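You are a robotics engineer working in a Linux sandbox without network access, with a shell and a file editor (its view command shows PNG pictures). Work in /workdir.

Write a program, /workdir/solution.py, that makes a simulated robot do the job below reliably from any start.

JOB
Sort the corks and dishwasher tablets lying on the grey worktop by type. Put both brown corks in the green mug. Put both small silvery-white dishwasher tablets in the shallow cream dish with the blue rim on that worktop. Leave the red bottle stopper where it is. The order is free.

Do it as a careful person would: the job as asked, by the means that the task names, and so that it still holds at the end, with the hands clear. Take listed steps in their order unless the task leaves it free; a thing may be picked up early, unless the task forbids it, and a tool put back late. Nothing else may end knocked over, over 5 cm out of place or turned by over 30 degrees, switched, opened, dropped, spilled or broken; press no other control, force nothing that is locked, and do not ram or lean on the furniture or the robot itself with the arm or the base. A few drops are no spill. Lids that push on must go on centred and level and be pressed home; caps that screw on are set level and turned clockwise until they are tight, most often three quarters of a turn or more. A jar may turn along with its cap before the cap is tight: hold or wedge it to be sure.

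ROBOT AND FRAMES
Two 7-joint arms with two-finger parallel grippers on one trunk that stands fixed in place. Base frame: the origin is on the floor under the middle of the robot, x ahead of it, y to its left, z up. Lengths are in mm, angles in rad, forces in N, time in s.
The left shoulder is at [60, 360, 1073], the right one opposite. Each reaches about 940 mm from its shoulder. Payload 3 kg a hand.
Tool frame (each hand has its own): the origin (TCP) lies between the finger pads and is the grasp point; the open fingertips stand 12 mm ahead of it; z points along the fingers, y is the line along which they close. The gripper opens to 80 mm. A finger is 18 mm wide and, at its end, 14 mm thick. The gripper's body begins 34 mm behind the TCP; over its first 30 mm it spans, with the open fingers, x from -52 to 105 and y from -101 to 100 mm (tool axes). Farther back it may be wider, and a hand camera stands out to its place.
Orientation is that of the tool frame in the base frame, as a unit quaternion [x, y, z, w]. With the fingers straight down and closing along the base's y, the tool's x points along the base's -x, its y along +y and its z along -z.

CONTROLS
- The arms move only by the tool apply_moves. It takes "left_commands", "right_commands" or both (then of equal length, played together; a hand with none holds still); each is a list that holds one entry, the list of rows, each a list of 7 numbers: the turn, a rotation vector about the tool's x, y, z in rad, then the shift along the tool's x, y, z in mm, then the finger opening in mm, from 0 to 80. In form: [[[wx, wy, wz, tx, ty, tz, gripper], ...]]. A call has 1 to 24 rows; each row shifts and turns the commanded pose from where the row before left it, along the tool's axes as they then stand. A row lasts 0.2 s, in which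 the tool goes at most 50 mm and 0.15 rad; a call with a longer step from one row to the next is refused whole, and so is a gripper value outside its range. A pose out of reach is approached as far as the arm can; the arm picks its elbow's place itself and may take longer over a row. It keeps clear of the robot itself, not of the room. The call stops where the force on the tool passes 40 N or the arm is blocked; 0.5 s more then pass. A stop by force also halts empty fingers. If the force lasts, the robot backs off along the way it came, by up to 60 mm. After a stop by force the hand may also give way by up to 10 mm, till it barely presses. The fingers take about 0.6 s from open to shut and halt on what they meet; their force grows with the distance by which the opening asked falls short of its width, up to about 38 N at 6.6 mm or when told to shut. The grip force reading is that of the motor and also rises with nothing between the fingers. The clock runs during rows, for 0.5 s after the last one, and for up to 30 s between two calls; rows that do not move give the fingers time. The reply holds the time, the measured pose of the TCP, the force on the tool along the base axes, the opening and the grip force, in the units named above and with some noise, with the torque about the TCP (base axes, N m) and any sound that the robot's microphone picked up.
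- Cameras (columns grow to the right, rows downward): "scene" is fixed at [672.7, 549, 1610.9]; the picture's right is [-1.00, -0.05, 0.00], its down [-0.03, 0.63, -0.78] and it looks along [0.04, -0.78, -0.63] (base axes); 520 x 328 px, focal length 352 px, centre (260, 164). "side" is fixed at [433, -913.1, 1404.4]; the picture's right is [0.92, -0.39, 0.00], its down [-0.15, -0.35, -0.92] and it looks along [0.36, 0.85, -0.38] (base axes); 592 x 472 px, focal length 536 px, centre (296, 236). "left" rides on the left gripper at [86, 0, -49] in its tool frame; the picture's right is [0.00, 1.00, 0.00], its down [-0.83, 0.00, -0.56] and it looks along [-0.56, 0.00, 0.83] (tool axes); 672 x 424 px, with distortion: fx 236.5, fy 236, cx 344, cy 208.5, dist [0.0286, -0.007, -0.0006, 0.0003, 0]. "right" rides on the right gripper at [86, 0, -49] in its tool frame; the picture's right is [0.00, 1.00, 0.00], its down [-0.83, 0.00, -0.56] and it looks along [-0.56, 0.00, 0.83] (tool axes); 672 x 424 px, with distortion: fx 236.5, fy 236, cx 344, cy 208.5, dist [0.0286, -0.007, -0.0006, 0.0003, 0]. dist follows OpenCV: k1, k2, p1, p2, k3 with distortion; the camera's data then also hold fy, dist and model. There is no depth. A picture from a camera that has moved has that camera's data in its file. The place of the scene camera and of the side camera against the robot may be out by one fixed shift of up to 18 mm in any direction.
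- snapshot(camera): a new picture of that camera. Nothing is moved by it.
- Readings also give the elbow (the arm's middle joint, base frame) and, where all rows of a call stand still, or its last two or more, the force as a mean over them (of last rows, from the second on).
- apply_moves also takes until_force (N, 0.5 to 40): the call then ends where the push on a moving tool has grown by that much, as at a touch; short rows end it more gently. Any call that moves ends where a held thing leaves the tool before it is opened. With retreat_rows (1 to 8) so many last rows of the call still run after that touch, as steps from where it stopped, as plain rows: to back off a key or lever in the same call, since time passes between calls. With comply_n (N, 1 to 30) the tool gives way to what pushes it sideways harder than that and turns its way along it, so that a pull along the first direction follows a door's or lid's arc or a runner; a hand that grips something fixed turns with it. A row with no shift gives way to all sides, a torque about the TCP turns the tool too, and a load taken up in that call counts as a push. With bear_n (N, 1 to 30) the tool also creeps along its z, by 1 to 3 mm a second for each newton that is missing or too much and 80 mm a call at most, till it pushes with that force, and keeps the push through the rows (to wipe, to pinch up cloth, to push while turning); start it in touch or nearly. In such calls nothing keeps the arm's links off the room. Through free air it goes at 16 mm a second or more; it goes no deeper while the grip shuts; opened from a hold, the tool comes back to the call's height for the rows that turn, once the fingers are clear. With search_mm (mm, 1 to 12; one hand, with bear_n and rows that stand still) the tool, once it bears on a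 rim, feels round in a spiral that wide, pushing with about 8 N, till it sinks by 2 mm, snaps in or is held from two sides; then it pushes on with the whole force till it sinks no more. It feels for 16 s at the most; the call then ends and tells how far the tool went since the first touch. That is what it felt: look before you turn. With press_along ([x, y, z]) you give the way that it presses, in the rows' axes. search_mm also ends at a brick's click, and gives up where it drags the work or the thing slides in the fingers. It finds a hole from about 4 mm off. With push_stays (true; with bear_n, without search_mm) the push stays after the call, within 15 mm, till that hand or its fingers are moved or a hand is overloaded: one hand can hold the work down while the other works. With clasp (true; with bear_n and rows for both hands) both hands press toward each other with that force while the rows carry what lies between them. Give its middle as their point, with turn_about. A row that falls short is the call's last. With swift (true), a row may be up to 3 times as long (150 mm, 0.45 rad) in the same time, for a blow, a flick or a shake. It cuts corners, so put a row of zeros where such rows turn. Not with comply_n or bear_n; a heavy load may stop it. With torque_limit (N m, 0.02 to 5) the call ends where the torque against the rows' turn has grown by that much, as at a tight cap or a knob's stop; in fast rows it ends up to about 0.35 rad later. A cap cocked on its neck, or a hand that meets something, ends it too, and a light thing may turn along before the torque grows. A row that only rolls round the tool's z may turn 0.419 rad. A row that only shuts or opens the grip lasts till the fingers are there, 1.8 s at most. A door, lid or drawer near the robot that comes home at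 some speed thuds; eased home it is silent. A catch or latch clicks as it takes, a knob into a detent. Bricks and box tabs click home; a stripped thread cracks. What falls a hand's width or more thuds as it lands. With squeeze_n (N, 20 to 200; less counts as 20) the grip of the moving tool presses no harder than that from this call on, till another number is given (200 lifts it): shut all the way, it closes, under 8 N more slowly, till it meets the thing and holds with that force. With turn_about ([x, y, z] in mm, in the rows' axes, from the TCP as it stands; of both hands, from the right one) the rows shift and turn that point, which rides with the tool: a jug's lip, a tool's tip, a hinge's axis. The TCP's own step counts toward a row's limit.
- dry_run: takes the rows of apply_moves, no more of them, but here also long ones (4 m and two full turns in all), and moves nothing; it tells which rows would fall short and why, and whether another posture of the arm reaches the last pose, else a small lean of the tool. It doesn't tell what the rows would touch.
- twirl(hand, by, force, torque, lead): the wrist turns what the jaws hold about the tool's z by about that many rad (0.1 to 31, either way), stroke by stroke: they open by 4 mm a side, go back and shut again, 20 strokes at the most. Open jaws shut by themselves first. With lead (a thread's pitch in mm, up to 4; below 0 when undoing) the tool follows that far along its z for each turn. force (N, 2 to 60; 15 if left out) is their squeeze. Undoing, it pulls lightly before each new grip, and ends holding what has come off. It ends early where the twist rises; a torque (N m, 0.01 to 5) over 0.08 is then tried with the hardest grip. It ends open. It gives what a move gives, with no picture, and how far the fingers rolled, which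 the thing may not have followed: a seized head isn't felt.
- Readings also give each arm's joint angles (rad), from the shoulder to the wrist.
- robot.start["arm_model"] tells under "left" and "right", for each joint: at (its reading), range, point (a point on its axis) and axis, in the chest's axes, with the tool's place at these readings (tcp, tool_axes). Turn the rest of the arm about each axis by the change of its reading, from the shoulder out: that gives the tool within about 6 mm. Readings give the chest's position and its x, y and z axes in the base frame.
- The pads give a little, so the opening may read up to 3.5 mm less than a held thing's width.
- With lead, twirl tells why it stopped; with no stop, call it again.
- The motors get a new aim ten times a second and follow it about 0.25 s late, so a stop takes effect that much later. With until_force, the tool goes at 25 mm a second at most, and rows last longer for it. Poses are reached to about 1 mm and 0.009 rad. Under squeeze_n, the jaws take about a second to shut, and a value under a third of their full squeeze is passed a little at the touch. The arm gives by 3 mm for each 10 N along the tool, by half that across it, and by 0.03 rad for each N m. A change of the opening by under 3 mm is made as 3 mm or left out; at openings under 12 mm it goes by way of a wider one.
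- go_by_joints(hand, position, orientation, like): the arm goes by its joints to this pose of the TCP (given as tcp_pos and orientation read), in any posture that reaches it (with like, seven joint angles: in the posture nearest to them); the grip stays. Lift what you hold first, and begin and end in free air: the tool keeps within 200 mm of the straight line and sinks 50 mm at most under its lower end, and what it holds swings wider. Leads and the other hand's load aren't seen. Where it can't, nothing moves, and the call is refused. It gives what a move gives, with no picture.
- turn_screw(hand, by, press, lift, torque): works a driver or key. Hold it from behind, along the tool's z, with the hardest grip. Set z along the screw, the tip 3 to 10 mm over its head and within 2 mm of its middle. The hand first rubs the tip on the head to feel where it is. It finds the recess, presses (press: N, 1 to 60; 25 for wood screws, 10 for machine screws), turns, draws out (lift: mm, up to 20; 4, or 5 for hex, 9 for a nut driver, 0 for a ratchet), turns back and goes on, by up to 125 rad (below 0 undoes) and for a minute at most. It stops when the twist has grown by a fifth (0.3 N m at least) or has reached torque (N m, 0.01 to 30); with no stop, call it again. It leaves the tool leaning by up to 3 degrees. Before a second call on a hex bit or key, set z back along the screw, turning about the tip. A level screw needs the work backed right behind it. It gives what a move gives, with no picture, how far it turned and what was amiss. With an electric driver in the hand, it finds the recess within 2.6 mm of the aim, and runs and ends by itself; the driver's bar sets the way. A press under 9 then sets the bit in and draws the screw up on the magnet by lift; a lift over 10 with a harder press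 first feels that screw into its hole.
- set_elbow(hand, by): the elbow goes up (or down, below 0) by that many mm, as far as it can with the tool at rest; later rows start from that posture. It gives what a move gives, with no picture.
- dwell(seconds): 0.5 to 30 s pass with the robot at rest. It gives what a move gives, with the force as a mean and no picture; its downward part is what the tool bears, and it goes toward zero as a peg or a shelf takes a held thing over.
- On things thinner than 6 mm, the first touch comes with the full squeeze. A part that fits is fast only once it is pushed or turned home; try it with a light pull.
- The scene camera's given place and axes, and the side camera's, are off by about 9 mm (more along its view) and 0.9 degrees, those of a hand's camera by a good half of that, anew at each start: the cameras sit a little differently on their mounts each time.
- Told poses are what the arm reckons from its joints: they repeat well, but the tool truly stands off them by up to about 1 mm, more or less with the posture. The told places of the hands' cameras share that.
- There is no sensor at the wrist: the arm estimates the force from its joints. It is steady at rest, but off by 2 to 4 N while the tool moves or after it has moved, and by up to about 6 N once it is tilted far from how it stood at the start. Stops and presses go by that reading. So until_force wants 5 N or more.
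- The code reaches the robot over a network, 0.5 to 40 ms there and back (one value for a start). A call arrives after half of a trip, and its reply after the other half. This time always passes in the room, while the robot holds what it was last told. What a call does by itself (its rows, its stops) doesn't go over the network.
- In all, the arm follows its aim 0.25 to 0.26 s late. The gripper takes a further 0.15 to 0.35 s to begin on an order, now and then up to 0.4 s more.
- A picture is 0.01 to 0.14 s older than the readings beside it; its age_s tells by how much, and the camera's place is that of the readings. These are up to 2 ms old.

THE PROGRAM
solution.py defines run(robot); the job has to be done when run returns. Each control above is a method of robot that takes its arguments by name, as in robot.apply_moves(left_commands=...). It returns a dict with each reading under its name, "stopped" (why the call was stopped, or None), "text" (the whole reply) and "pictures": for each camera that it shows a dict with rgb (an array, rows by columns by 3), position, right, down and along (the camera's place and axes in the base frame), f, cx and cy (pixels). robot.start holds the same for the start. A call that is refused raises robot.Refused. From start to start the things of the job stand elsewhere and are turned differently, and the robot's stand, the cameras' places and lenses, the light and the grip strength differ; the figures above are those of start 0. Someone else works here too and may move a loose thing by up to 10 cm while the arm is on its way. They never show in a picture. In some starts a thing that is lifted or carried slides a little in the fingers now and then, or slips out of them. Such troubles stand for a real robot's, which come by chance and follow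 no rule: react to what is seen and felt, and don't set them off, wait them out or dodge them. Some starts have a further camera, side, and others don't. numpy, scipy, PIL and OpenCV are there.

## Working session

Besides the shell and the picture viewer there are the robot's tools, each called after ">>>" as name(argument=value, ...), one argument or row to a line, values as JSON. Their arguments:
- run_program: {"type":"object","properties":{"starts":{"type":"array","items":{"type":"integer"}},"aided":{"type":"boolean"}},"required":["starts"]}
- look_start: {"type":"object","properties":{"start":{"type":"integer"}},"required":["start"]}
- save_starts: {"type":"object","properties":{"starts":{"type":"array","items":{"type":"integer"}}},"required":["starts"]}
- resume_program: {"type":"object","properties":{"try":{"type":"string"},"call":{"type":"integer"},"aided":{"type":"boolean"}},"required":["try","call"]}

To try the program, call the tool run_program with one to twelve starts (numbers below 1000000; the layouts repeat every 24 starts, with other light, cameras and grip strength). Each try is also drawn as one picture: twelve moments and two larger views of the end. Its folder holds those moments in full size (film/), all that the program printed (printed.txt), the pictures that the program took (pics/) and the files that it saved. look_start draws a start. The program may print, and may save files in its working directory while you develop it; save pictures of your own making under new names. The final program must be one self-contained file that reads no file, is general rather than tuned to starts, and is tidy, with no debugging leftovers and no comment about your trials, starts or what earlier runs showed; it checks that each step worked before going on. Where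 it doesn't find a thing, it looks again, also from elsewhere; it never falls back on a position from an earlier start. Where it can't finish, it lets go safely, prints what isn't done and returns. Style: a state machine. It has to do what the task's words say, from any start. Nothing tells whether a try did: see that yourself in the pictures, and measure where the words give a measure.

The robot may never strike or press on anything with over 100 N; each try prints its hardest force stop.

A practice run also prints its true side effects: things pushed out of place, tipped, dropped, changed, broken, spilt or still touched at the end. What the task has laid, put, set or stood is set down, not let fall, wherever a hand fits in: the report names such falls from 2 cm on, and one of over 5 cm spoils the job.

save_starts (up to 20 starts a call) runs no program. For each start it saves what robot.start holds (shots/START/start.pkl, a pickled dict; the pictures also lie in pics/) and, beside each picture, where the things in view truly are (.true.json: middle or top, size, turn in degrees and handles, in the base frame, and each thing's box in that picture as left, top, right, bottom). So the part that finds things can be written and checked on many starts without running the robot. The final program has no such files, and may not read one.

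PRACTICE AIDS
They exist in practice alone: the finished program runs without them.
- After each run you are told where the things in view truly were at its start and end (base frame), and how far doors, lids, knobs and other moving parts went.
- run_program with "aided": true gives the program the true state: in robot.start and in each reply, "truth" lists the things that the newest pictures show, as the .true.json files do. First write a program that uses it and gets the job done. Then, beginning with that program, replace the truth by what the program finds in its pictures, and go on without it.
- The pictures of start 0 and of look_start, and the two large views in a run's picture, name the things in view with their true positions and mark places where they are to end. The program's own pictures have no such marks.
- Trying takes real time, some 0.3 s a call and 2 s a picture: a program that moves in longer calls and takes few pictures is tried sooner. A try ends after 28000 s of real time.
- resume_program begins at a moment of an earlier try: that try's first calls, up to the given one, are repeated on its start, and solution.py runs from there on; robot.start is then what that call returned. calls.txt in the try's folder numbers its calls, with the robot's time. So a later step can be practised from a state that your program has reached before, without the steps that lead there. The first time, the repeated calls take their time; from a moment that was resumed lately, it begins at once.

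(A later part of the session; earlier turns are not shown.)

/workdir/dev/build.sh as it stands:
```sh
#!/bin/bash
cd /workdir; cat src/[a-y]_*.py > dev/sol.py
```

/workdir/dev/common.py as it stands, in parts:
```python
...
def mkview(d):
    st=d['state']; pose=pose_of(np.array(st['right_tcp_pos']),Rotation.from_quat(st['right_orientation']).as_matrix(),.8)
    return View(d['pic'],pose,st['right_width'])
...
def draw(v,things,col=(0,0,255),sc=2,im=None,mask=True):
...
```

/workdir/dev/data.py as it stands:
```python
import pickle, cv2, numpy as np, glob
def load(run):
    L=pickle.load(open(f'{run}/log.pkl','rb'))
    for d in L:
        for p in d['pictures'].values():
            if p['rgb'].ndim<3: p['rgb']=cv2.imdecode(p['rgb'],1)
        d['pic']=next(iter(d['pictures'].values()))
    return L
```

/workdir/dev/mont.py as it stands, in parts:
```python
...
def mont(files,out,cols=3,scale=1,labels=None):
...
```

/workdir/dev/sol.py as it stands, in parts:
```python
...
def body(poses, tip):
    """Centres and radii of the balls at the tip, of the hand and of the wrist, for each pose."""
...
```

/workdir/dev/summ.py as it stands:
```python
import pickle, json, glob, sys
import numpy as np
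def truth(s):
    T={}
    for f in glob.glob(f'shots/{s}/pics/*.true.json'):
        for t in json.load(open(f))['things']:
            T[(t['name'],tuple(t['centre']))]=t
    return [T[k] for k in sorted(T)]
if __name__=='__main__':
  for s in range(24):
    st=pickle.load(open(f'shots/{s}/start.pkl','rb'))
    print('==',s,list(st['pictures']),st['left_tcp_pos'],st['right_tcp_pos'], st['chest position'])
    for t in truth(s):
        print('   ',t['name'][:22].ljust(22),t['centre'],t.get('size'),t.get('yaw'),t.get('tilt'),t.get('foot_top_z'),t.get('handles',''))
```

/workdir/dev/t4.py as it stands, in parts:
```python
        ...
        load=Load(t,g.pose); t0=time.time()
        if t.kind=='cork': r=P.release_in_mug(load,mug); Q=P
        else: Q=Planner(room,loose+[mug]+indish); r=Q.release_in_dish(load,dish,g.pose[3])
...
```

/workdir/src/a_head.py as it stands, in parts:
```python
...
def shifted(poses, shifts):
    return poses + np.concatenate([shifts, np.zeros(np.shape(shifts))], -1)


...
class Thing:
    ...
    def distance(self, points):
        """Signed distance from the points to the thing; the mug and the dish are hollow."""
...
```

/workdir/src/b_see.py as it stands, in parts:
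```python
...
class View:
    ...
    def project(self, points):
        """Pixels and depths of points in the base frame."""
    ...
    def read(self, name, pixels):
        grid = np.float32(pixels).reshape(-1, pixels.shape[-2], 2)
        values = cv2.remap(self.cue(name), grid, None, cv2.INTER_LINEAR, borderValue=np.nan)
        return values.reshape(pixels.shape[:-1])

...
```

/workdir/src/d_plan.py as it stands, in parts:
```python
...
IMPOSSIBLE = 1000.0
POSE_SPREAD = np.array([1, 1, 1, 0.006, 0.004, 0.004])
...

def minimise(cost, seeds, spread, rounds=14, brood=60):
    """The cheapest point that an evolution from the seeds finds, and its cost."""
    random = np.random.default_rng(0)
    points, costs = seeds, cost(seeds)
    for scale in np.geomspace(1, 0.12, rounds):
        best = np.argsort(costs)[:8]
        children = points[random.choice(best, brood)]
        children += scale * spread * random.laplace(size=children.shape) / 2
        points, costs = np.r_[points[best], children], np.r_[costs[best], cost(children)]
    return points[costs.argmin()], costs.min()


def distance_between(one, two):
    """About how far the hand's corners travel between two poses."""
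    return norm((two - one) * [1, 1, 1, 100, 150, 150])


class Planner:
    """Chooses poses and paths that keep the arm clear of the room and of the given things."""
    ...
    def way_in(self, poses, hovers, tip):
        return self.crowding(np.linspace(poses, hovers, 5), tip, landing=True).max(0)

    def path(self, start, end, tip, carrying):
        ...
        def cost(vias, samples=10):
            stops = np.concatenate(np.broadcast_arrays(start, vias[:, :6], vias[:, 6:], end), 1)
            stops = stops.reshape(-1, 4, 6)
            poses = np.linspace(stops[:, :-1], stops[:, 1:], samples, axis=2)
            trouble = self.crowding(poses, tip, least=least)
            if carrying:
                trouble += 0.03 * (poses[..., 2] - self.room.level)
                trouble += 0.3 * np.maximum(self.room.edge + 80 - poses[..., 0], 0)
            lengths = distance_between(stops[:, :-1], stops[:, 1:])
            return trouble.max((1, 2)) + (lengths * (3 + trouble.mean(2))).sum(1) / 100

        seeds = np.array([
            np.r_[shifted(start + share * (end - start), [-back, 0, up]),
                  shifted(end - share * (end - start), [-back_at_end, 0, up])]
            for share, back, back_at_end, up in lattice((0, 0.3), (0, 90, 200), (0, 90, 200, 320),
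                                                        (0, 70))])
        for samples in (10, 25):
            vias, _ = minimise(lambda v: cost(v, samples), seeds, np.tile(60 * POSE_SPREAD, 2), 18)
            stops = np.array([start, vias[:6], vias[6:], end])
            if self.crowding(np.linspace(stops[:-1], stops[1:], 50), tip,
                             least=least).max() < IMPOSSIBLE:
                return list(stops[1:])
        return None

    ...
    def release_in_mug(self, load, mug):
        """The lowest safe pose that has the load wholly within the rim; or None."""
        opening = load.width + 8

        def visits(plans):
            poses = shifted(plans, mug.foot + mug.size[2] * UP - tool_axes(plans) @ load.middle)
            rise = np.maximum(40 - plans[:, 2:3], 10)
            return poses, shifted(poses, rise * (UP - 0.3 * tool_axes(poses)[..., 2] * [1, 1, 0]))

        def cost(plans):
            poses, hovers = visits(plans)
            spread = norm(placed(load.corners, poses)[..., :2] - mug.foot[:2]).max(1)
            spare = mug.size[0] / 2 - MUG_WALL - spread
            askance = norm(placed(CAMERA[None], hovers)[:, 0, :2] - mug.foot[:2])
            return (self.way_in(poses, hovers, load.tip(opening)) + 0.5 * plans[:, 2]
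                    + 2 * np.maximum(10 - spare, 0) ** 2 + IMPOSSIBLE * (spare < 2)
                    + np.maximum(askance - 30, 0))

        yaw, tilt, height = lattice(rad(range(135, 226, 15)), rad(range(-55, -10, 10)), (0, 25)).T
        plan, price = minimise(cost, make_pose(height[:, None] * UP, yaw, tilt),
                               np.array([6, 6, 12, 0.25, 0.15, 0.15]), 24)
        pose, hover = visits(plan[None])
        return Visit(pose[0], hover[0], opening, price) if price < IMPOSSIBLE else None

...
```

```bash
cd /workdir && python3 - <<'E'
d=open('src/d_plan.py').read()
old=d[d.index('def minimise('):d.index('def distance_between')]
new='''def minimise(cost, seeds, spread, rounds=30):
    """The cheapest point that differential evolution from the seeds finds, and its cost."""
    random = np.random.default_rng(0)
    points, costs = seeds, cost(seeds)
    for scale in np.geomspace(0.33, 0.03, rounds):
        best = np.argsort(costs)[:10]
        a, b, c = points[random.choice(best, (3, 30))]
        children = a + 0.7 * (b - c) + scale * spread * random.laplace(size=a.shape)
        points, costs = np.r_[points[best], children], np.r_[costs[best], cost(children)]
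    return points[costs.argmin()], costs.min()


'''
d=d.replace(old,new)
d=d.replace("np.tile(60 * POSE_SPREAD, 2), 18)","np.tile(60 * POSE_SPREAD, 2), 70)")
d=d.replace("np.array([6, 6, 12, 0.25, 0.15, 0.15]), 24)","np.array([6, 6, 12, 0.25, 0.15, 0.15]))")
d=d.replace("(lengths * (3 + trouble.mean(2)))","(lengths * (5 + trouble.mean(2)))")
d=d.replace('''        opening = load.width + 8

        def visits(plans):
            poses = shifted(plans, mug.foot''','''        opening = load.width + 7
        tip = load.tip(opening)

        def visits(plans):
            poses = shifted(plans, mug.foot''')
d=d.replace('''            return (self.way_in(poses, hovers, load.tip(opening)) + 0.5 * plans[:, 2]
                    + 2 * np.maximum(10 - spare, 0) ** 2 + IMPOSSIBLE * (spare < 2)
                    + np.maximum(askance - 30, 0))''','''            centres, radii = body(np.linspace(poses, hovers, 4), tip)
            gap = (mug.distance(centres) - radii).min((0, 2))
            return (self.way_in(poses, hovers, tip) + plans[:, 2] + np.maximum(askance - 30, 0)
                    + 2 * np.maximum(10 - spare, 0) ** 2 + 8 * np.maximum(7 - gap, 0) ** 2
                    + IMPOSSIBLE * (np.minimum(spare, gap) < 2))''')
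open('src/d_plan.py','w').write(d)
t=open('dev/t4.py').read()
t=t.replace("if t.kind=='cork': r=P.release_in_mug(load,mug); Q=P","if t.kind=='cork': Q=Planner(room,loose+[dish]+indish); r=Q.release_in_mug(load,mug)")
open('dev/t4.py','w').write(t)
E
bash dev/build.sh; (python3 dev/t4.py $(seq 0 11) > out/a.txt &  python3 dev/t4.py $(seq 12 23) > out/b.txt; wait); cat out/a.txt out/b.txt | grep -E "==|tablet|NO" ; sed -n 1,12p out/a.txt; grep -A8 "== 9" out/a.txt;  cat out/a.txt out/b.txt | grep path | sed -E 's/.*\] (roll|bottle|shade|g1|g2) (-?[0-9]+).*/\2 \1/' | sort -n | head
```

```text
== 0 [-0.  0.  0.] 4
   tablet [ 736. -212.] grasp [ 733 -219  906   71    2    7] 40 cost 10 [31.4 14.  21.6 58.6] roll 35 0.3s
   tablet [ 749. -114.] grasp [ 748 -114  906  -36    6   -4] 52 cost 10 [35.2 14.  21.6 66.8] roll 32 0.1s
== 1 [-0.  0.  0.] 4
   tablet [688. -86.] grasp [688 -86 904 111   0   0] 40 cost 1 [63.9 14.  32.5 67.4] roll 71 0.5s
   tablet [ 789. -280.] grasp [ 789 -280  904   48    0    0] 52 cost 9 [35.1 14.  32.5 64.1] roll 41 0.1s
== 2 [ -0. -50.   0.] 4
   tablet [ 663. -321.] grasp [ 663 -321  904  117    0    0] 40 cost 2 [73.6 14.  32.5 53.2] roll 77 0.4s
   tablet [ 729. -181.] grasp [ 727 -179  907  128   18  -24] 52 cost 13 [34.  14.  21.6 58.3] roll 37 0.2s
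== 3 [ -0. -50.   0.] 4
   tablet [ 691. -125.] grasp [ 691 -125  904   81    0    0] 40 cost 3 [42.2 14.  32.5 65.1] roll 46 0.5s
   tablet [ 805. -334.] grasp [ 805 -335  906   52    5    6] 40 cost 2 [38.5 14.  21.6 68.4] roll 47 0.3s
== 4 [-0.  0.  0.] 4
   tablet [726. -36.] grasp [726 -36 904 171   0   0] 40 cost 0 [41.3 14.  32.5 57. ] shade 61 0.7s
   tablet [ 746. -176.] grasp [ 741 -182  906   47    5    5] 40 cost 10 [32.2 14.  21.6 54.2] roll 33 0.1s
== 5 [-0.  0.  0.] 4
   tablet [ 656. -245.] grasp [ 656 -245  904   82    0    0] 40 cost 2 [80.3 14.  32.5 53.6] roll 79 0.5s
   tablet [ 739. -111.] grasp [ 739 -111  904  -29    0    0] 40 cost 4 [31.2 14.  32.5 74.1] roll 33 0.3s
== 6 [ -0. -50.   0.] 4
   tablet [802. -95.] grasp [799 -95 907 177  30  -2] 58 cost 24 [29.5 14.  21.6 19.2] roll 30 0.3s
   tablet [ 778. -229.] grasp [ 772 -220  907  124   21  -31] 40 cost 82 [ 6.3 14.  12.9 66.1] roll 8 0.2s
== 7 [ -0. -50.   0.] 4
   tablet [ 666. -148.] grasp [ 666 -148  904  113    0    0] 40 cost 2 [74.8 14.  32.5 59.3] roll 80 0.5s
   tablet [ 763. -333.] grasp [ 763 -333  904   81    0    0] 40 cost 1 [44.1 14.  32.5 71.4] roll 61 0.3s
== 8 [ -0. -50.   0.] 4
   tablet [657. -97.] grasp [657 -97 904 110   0   0] 40 cost 2 [97.4 14.  32.5 61.1] shade 99 0.5s
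   tablet [ 691. -254.] grasp [ 691 -254  904    6    0    0] 52 cost 9 [69.6 14.  32.5 58.9] roll 74 0.3s
== 9 [50.  0.  0.] 4
   tablet [ 814. -274.] grasp [ 814 -274  904   42    0    0] 40 cost 3 [47.6 14.  32.5 39. ] roll 49 0.3s
   tablet [796. -52.] grasp [795 -52 906  -8   7  -1] 40 cost 2 [65.1 14.  21.6 32.1] shade 65 0.1s
== 10 [-0.  0.  0.] 4
   tablet [ 805. -285.] grasp [ 805 -286  906   76    2    7] 49 cost 16 [30.5 14.  21.6 61.1] roll 47 0.3s
   tablet [ 783. -108.] grasp [ 782 -107  906  -37   12   -9] 52 cost 56 [14.8 14.   9.9 66.2] roll 17 0.2s
== 11 [ -0. -50.   0.] 4
   tablet [ 753. -309.] grasp [ 753 -309  904   67    0    0] 52 cost 9 [45.3 14.  32.5 69.5] roll 48 0.5s
   tablet [746. -75.] grasp [746 -76 906  91   0   7] 58 cost 29 [24.2 14.  21.6 68.1] shade 33 0.1s
== 12 [-0.  0.  0.] 4
   tablet [ 723. -185.] grasp [ 723 -185  904   48    0    0] 40 cost 4 [32.1 14.  32.5 67.6] roll 32 0.5s
   tablet [784.  26.] grasp [782  26 906  -3  15  -1] 52 cost 25 [33.3 13.9  9.9 31. ] shade 36 0.1s
== 13 [-0.  0.  0.] 4
   tablet [761. -99.] grasp [760 -99 906 -39   6  -5] 40 cost 10 [28.5 14.  21.6 68.5] roll 30 0.3s
   tablet [ 764. -211.] grasp [ 763 -211  906   15    7    2] 52 cost 19 [23.5 14.  21.6 53.8] roll 17 0.1s
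== 14 [-0.  0.  0.] 4
   tablet [688. -93.] grasp [688 -93 904  57   0   0] 40 cost 3 [35.7 14.  32.5 66.9] roll 38 0.5s
   tablet [ 794. -261.] grasp [ 793 -261  906   14    7    2] 52 cost 15 [27.9 14.  21.6 58.7] roll 25 0.1s
== 15 [-0.  0.  0.] 4
   tablet [680. -57.] grasp [680 -57 904 198   0   0] 40 cost 0 [75.9 14.  32.5 48.9] roll 81 0.8s
   tablet [ 665. -244.] grasp [ 665 -244  904   41    0    0] 40 cost 0 [111.   14.   32.5  55. ] roll 112 0.6s
== 16 [ -0. -50.   0.] 4
   tablet [693. -93.] grasp [693 -93 904 170   0   0] 40 cost 0 [63.7 14.  32.5 67.8] roll 73 0.7s
   tablet [ 721. -311.] grasp [ 721 -311  904   78    0    0] 40 cost 3 [46.1 14.  32.5 63. ] roll 56 0.3s
== 17 [-0.  0.  0.] 4
   tablet [ 714. -276.] grasp [ 714 -276  904   82    0    0] 52 cost 8 [60.6 14.  32.5 62.4] roll 67 0.5s
   tablet [793. -91.] grasp [786 -86 906 -34  12  -8] 40 cost 37 [18.2 14.   9.9 58.9] shade 26 0.1s
== 18 [ -0. -50.   0.] 4
   tablet [ 660. -103.] grasp [ 660 -103  904   71    0    0] 40 cost 3 [77.5 14.  32.5 61.2] roll 81 0.5s
   tablet [ 741. -260.] grasp [ 740 -260  906   33    6    4] 52 cost 8 [34.9 14.  21.6 49.6] roll 37 0.3s
== 19 [-0.  0.  0.] 4
   tablet [715. -26.] grasp [715 -26 904 163   0   0] 40 cost 0 [47.9 14.  32.5 62.3] shade 62 0.7s
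   tablet [ 657. -229.] grasp [ 657 -229  904   82    0    0] 40 cost 2 [71.2 14.  32.5 54.2] roll 70 0.3s
== 20 [-0.  0.  0.] 4
   tablet [660. -78.] grasp [660 -78 904 138   0   0] 40 cost 1 [70.8 14.  32.5 63.1] roll 73 0.7s
   tablet [ 723. -189.] grasp [ 722 -188  906  153   13   -7] 52 cost 9 [34.3 14.  32.5 39.9] roll 30 0.1s
== 21 [-0.  0.  0.] 4
   tablet [680. -57.] grasp [680 -57 904 120   0   0] 40 cost 1 [73.  14.  32.5 68.5] roll 75 0.5s
   tablet [ 735. -286.] grasp [ 735 -286  904   97    0    0] 52 cost 7 [41.1 14.  32.5 66.2] roll 49 0.3s
== 22 [-0.  0.  0.] 4
   tablet [ 661. -306.] grasp [ 661 -306  904  150    0    0] 40 cost 1 [69.6 14.  32.5 53. ] roll 100 0.8s
   tablet [675. -89.] grasp [675 -89 904  45   0   0] 40 cost 3 [54.4 14.  32.5 64.8] roll 54 0.3s
== 23 [-0.  0.  0.] 4
   tablet [ 695. -193.] grasp [ 694 -191  907  117   10  -20] 40 cost 5 [34.8 14.  29.4 61.8] roll 36 0.5s
   tablet [762. -38.] grasp [761 -38 906 171   7  -1] 52 cost 7 [34.8 14.  34.  56.8] shade 45 0.2s
25 0.4; 35 0.7; 45 -0.1; 50 1.5; 55 -0.1; 
== 0 [-0.  0.  0.] 4
   cork [ 638. -150.] grasp [ 629 -150  906  180   15    0] 42 cost 1 [98.3 14.  32.5 18.2] roll 95 0.7s
     path 1 len 242 [116.5  14.   45.7  32.2] roll 114 0.0s
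     release [ 940 -351 1007  166   35   -7] mid [  0.2   2.  111.7] cost 36 [ 19.7  14.  113.8  27.5] bottle 21 0.3s
     path 3 len 536 [12.7 13.3 15.1 19.5] bottle 25 [ 658 -210  962  193   19   -9] [ 733 -342  961  252   30  -20] 3.3s
   cork [ 728. -330.] grasp [ 719 -330  906  180   15    0] 42 cost 7 [26.3 14.  32.5 22.3] roll 105 0.5s
     path 3 len 349 [15.9 14.  45.7 19.2] bottle 24 [ 884 -330 1028  114   36   -3] [ 705 -341  996  167   19   -3] 2.8s
     release [ 940 -351 1007  166   35   -7] mid [  0.2   2.  111.7] cost 36 [ 19.7  14.  113.8  27.5] bottle 21 0.3s
     path 3 len 338 [15.3 14.  26.3 29.4] bottle 25 [ 777 -331  964  133   20   -4] [ 880 -340 1018  120   31   -6] 3.0s
   tablet [ 736. -212.] grasp [ 733 -219  906   71    2    7] 40 cost 10 [31.4 14.  21.6 58.6] roll 35 0.3s
     path 3 len 359 [17.1 14.  47.3 11. ] bottle 24 [ 848 -291 1005   75   34    7] [ 789 -269  995   81   19    9] 2.5s
== 9 [50.  0.  0.] 4
   cork [ 688. -150.] grasp [ 679 -150  907  180   22    0] 42 cost 0 [109.9  14.   29.4   8.3] roll 106 0.7s
     path 1 len 248 [136.6  14.   42.8  18.5] roll 134 0.0s
     release [ 992 -347 1007  151   54   -3] mid [  2.5   3.8 113.1] cost 30 [23.3 14.  80.4  5.6] bottle 26 0.3s
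     path 3 len 500 [22.8 11.2 22.8  5. ] bottle 31 [ 709 -194  961  154   23    3] [ 846 -293  996   92   27   16] 3.3s
   cork [ 778. -330.] grasp [ 769 -330  907  180   22    0] 42 cost 1 [32.  14.  29.4 10.5] roll 111 0.5s
     path 3 len 381 [23.3 14.  42.8  6.6] bottle 31 [ 951 -347 1074  120   43  -10] [ 782 -341 1020  143   41  -18] 2.8s
     release [ 992 -347 1007  151   54   -3] mid [  2.5   3.8 113.1] cost 30 [23.3 14.  80.4  5.6] bottle 26 0.3s
     path 3 len 335 [23.3 13.3 32.5  6.6] bottle 31 [ 761 -318  970  170   25    1] [ 948 -331 1025  115   43    2] 2.9s
22 bottle
22 bottle
22 bottle
22 bottle
23 bottle
23 bottle
23 bottle
23 bottle
23 bottle
23 bottle
```

```bash
cd /workdir && cat runs/005_start0/solution.py | sed -n '/^def run/,$p'; cat > dev/t6.py <<'E'
from common import *
L=load('runs/006_start9'); out=[]
for d in L:
    if d['tag'] not in ('in','pre','above'): continue
    v=mkview(d); mug=Thing('mug',SIZES['mug'][0],np.array([1000,-355,894.]))
    mug=fit(mug,[v],12); print(d['tag'],mug.foot,mug.score)
    g=np.arange(-45,45,.4); P=np.stack(np.broadcast_arrays(g[:,None],g,18.),-1)+mug.foot
    px=np.float32(v.project(P)[0]); im=cv2.remap(v.rgb[...,::-1].copy(),px,None,1)
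    sm=cv2.GaussianBlur(np.float32(im),(0,0),4)
    b,gg,r=np.log(np.moveaxis(sm,-1,0)+2)
    cue=cv2.applyColorMap(np.uint8(np.clip((r-gg+.2)*255/.9,0,255)),cv2.COLORMAP_TURBO)
    o=np.r_[np.uint8(255*(im/255)**.5),cue]; cv2.circle(o,(112,112),int(31/.4),(255,255,255),1); out.append(o)
    print(sm[112,112],sm[80,112],sm[112,150])
mont(out,'out/m.png',6,1.4)
E
python3 dev/t6.py
```

```text
def run(robot):
    import builtins
    pr=builtins.print; builtins.print=lambda *a,**k:None
    x=X(robot)
    x.go('left',[430,360,1250],ori(0,0))
    for y in (-420,-340,-260,-180,-100,-20,60):
        x.go('right',[540,y,1220],ori(0,18)); x.snap('right','sweep')
    x.go('right',[580,-60,1120],ori(-45,0)); x.snap('right','cal')
    x.go('right',[600,-170,1150],ori(0,-20)); x.snap('right','cal')
    x.go('right',[580,-280,1120],ori(45,0)); x.snap('right','cal')
    T=x.log[3]['truth']
    x.go('right',[600,-250,1050],ori(0,0))
    for t in T:
        if t['name'] in('dishwasher detergent tablet','dishwasher tablet dish'):
            c=t['centre']; x.go('right',[min(c[0]-10,720),c[1],975],ori(0,5),50); x.snap('right','hover')
    x.go('right',[600,-250,1050],ori(0,0))
    for d in x.log:
        for p in d['pictures'].values():
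            import cv2
            p['rgb']=cv2.imencode('.png',np.asarray(p['rgb']))[1]
    x.save()
    builtins.print=pr
pre [1003.7 -350.4  894. ] 0.5515615940093994
[13.5 41.2 45.6] [13.2 34.7 45.5] [24.8 51.8 55.5]
above [1001.1 -350.2  894. ] 0.6138934320019137
[ 59.1  91.7 126.5] [44.6 71.2 99.1] [ 53.   83.2 112.7]
in [1000.  -355.6  894. ] 0.4336172044277191
[ 5.2 20.8 31.3] [ 6.7 15.7 23.4] [ 3.5 14.  18.6]
in [1003. -352.  894.] 0.4373464584350586
[ 3.  18.5 26.9] [ 3.8 14.6 21.5] [19.  31.4 35.4]
in [ 999.5 -355.6  894. ] 0.3064005672931671
[ 9.6 25.8 36.6] [12.  23.7 32.7] [ 4.2 15.3 24.1]
in [ 999.2 -348.8  894. ] 0.3047138750553131
[ 2.1  7.8 13.5] [ 5.1 15.2 21.5] [ 4.9 21.8 32.9]
```

View /workdir/out/m.png

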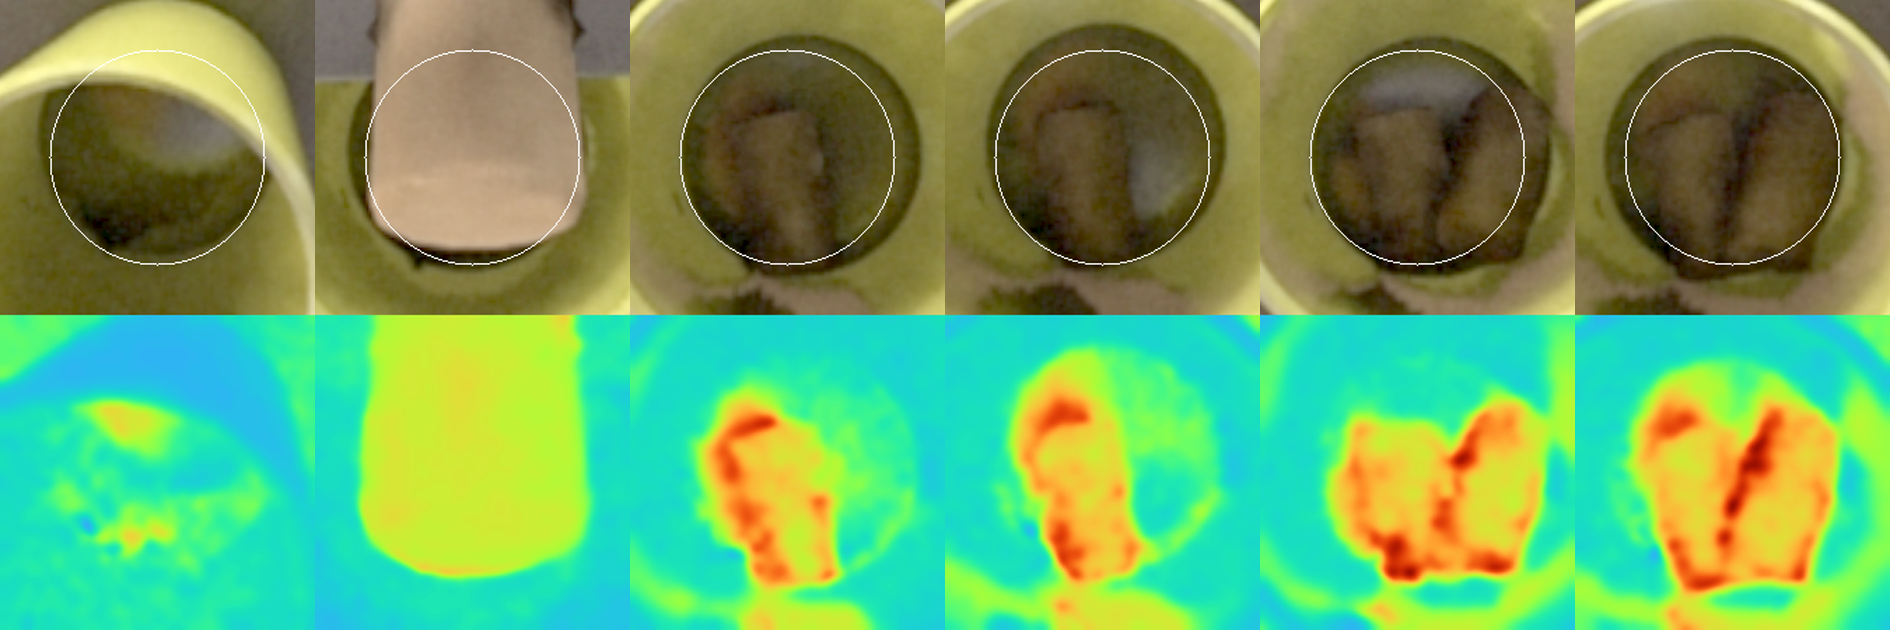

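```bash
cd /workdir && cat > dev/t6.py <<'E'
from common import *
L=load('runs/006_start9'); out=[]
for d in L:
    if d['tag'] not in ('in','pre','above'): continue
    v=mkview(d); mug=Thing('mug',SIZES['mug'][0],np.array([1000,-355,894.]))
    m1=fit(mug,[v],12); m2=fit(mug,[v],12,True); print(d['tag'],m1.foot,round(m1.score,2),m2.foot,round(m2.score,2))
    im=draw(v,[m2],sc=2); draw(v,[m1],(255,0,0),2,im); c=np.int32(v.project(m2.middle+[0,0,40])[0]*2); out.append(im[max(c[1]-220,0):c[1]+220,c[0]-220:c[0]+220])
mont(out,'out/m.png',3,1.2)
E
python3 dev/t6.py
```

```text
pre [1003.7 -350.4  894. ] 0.55 [ 996.5 -351.1  901.8] 0.78
above [1001.1 -350.2  894. ] 0.61 [ 998.9 -352.3  900.8] 0.69
in [1000.  -355.6  894. ] 0.43 [ 998.2 -352.6  901.8] 0.79
in [1003. -352.  894.] 0.44 [ 998.2 -352.1  901.8] 0.77
in [ 999.5 -355.6  894. ] 0.31 [ 998.5 -352.6  901.4] 0.75
in [ 999.2 -348.8  894. ] 0.3 [ 998.  -352.   901.8] 0.77
```

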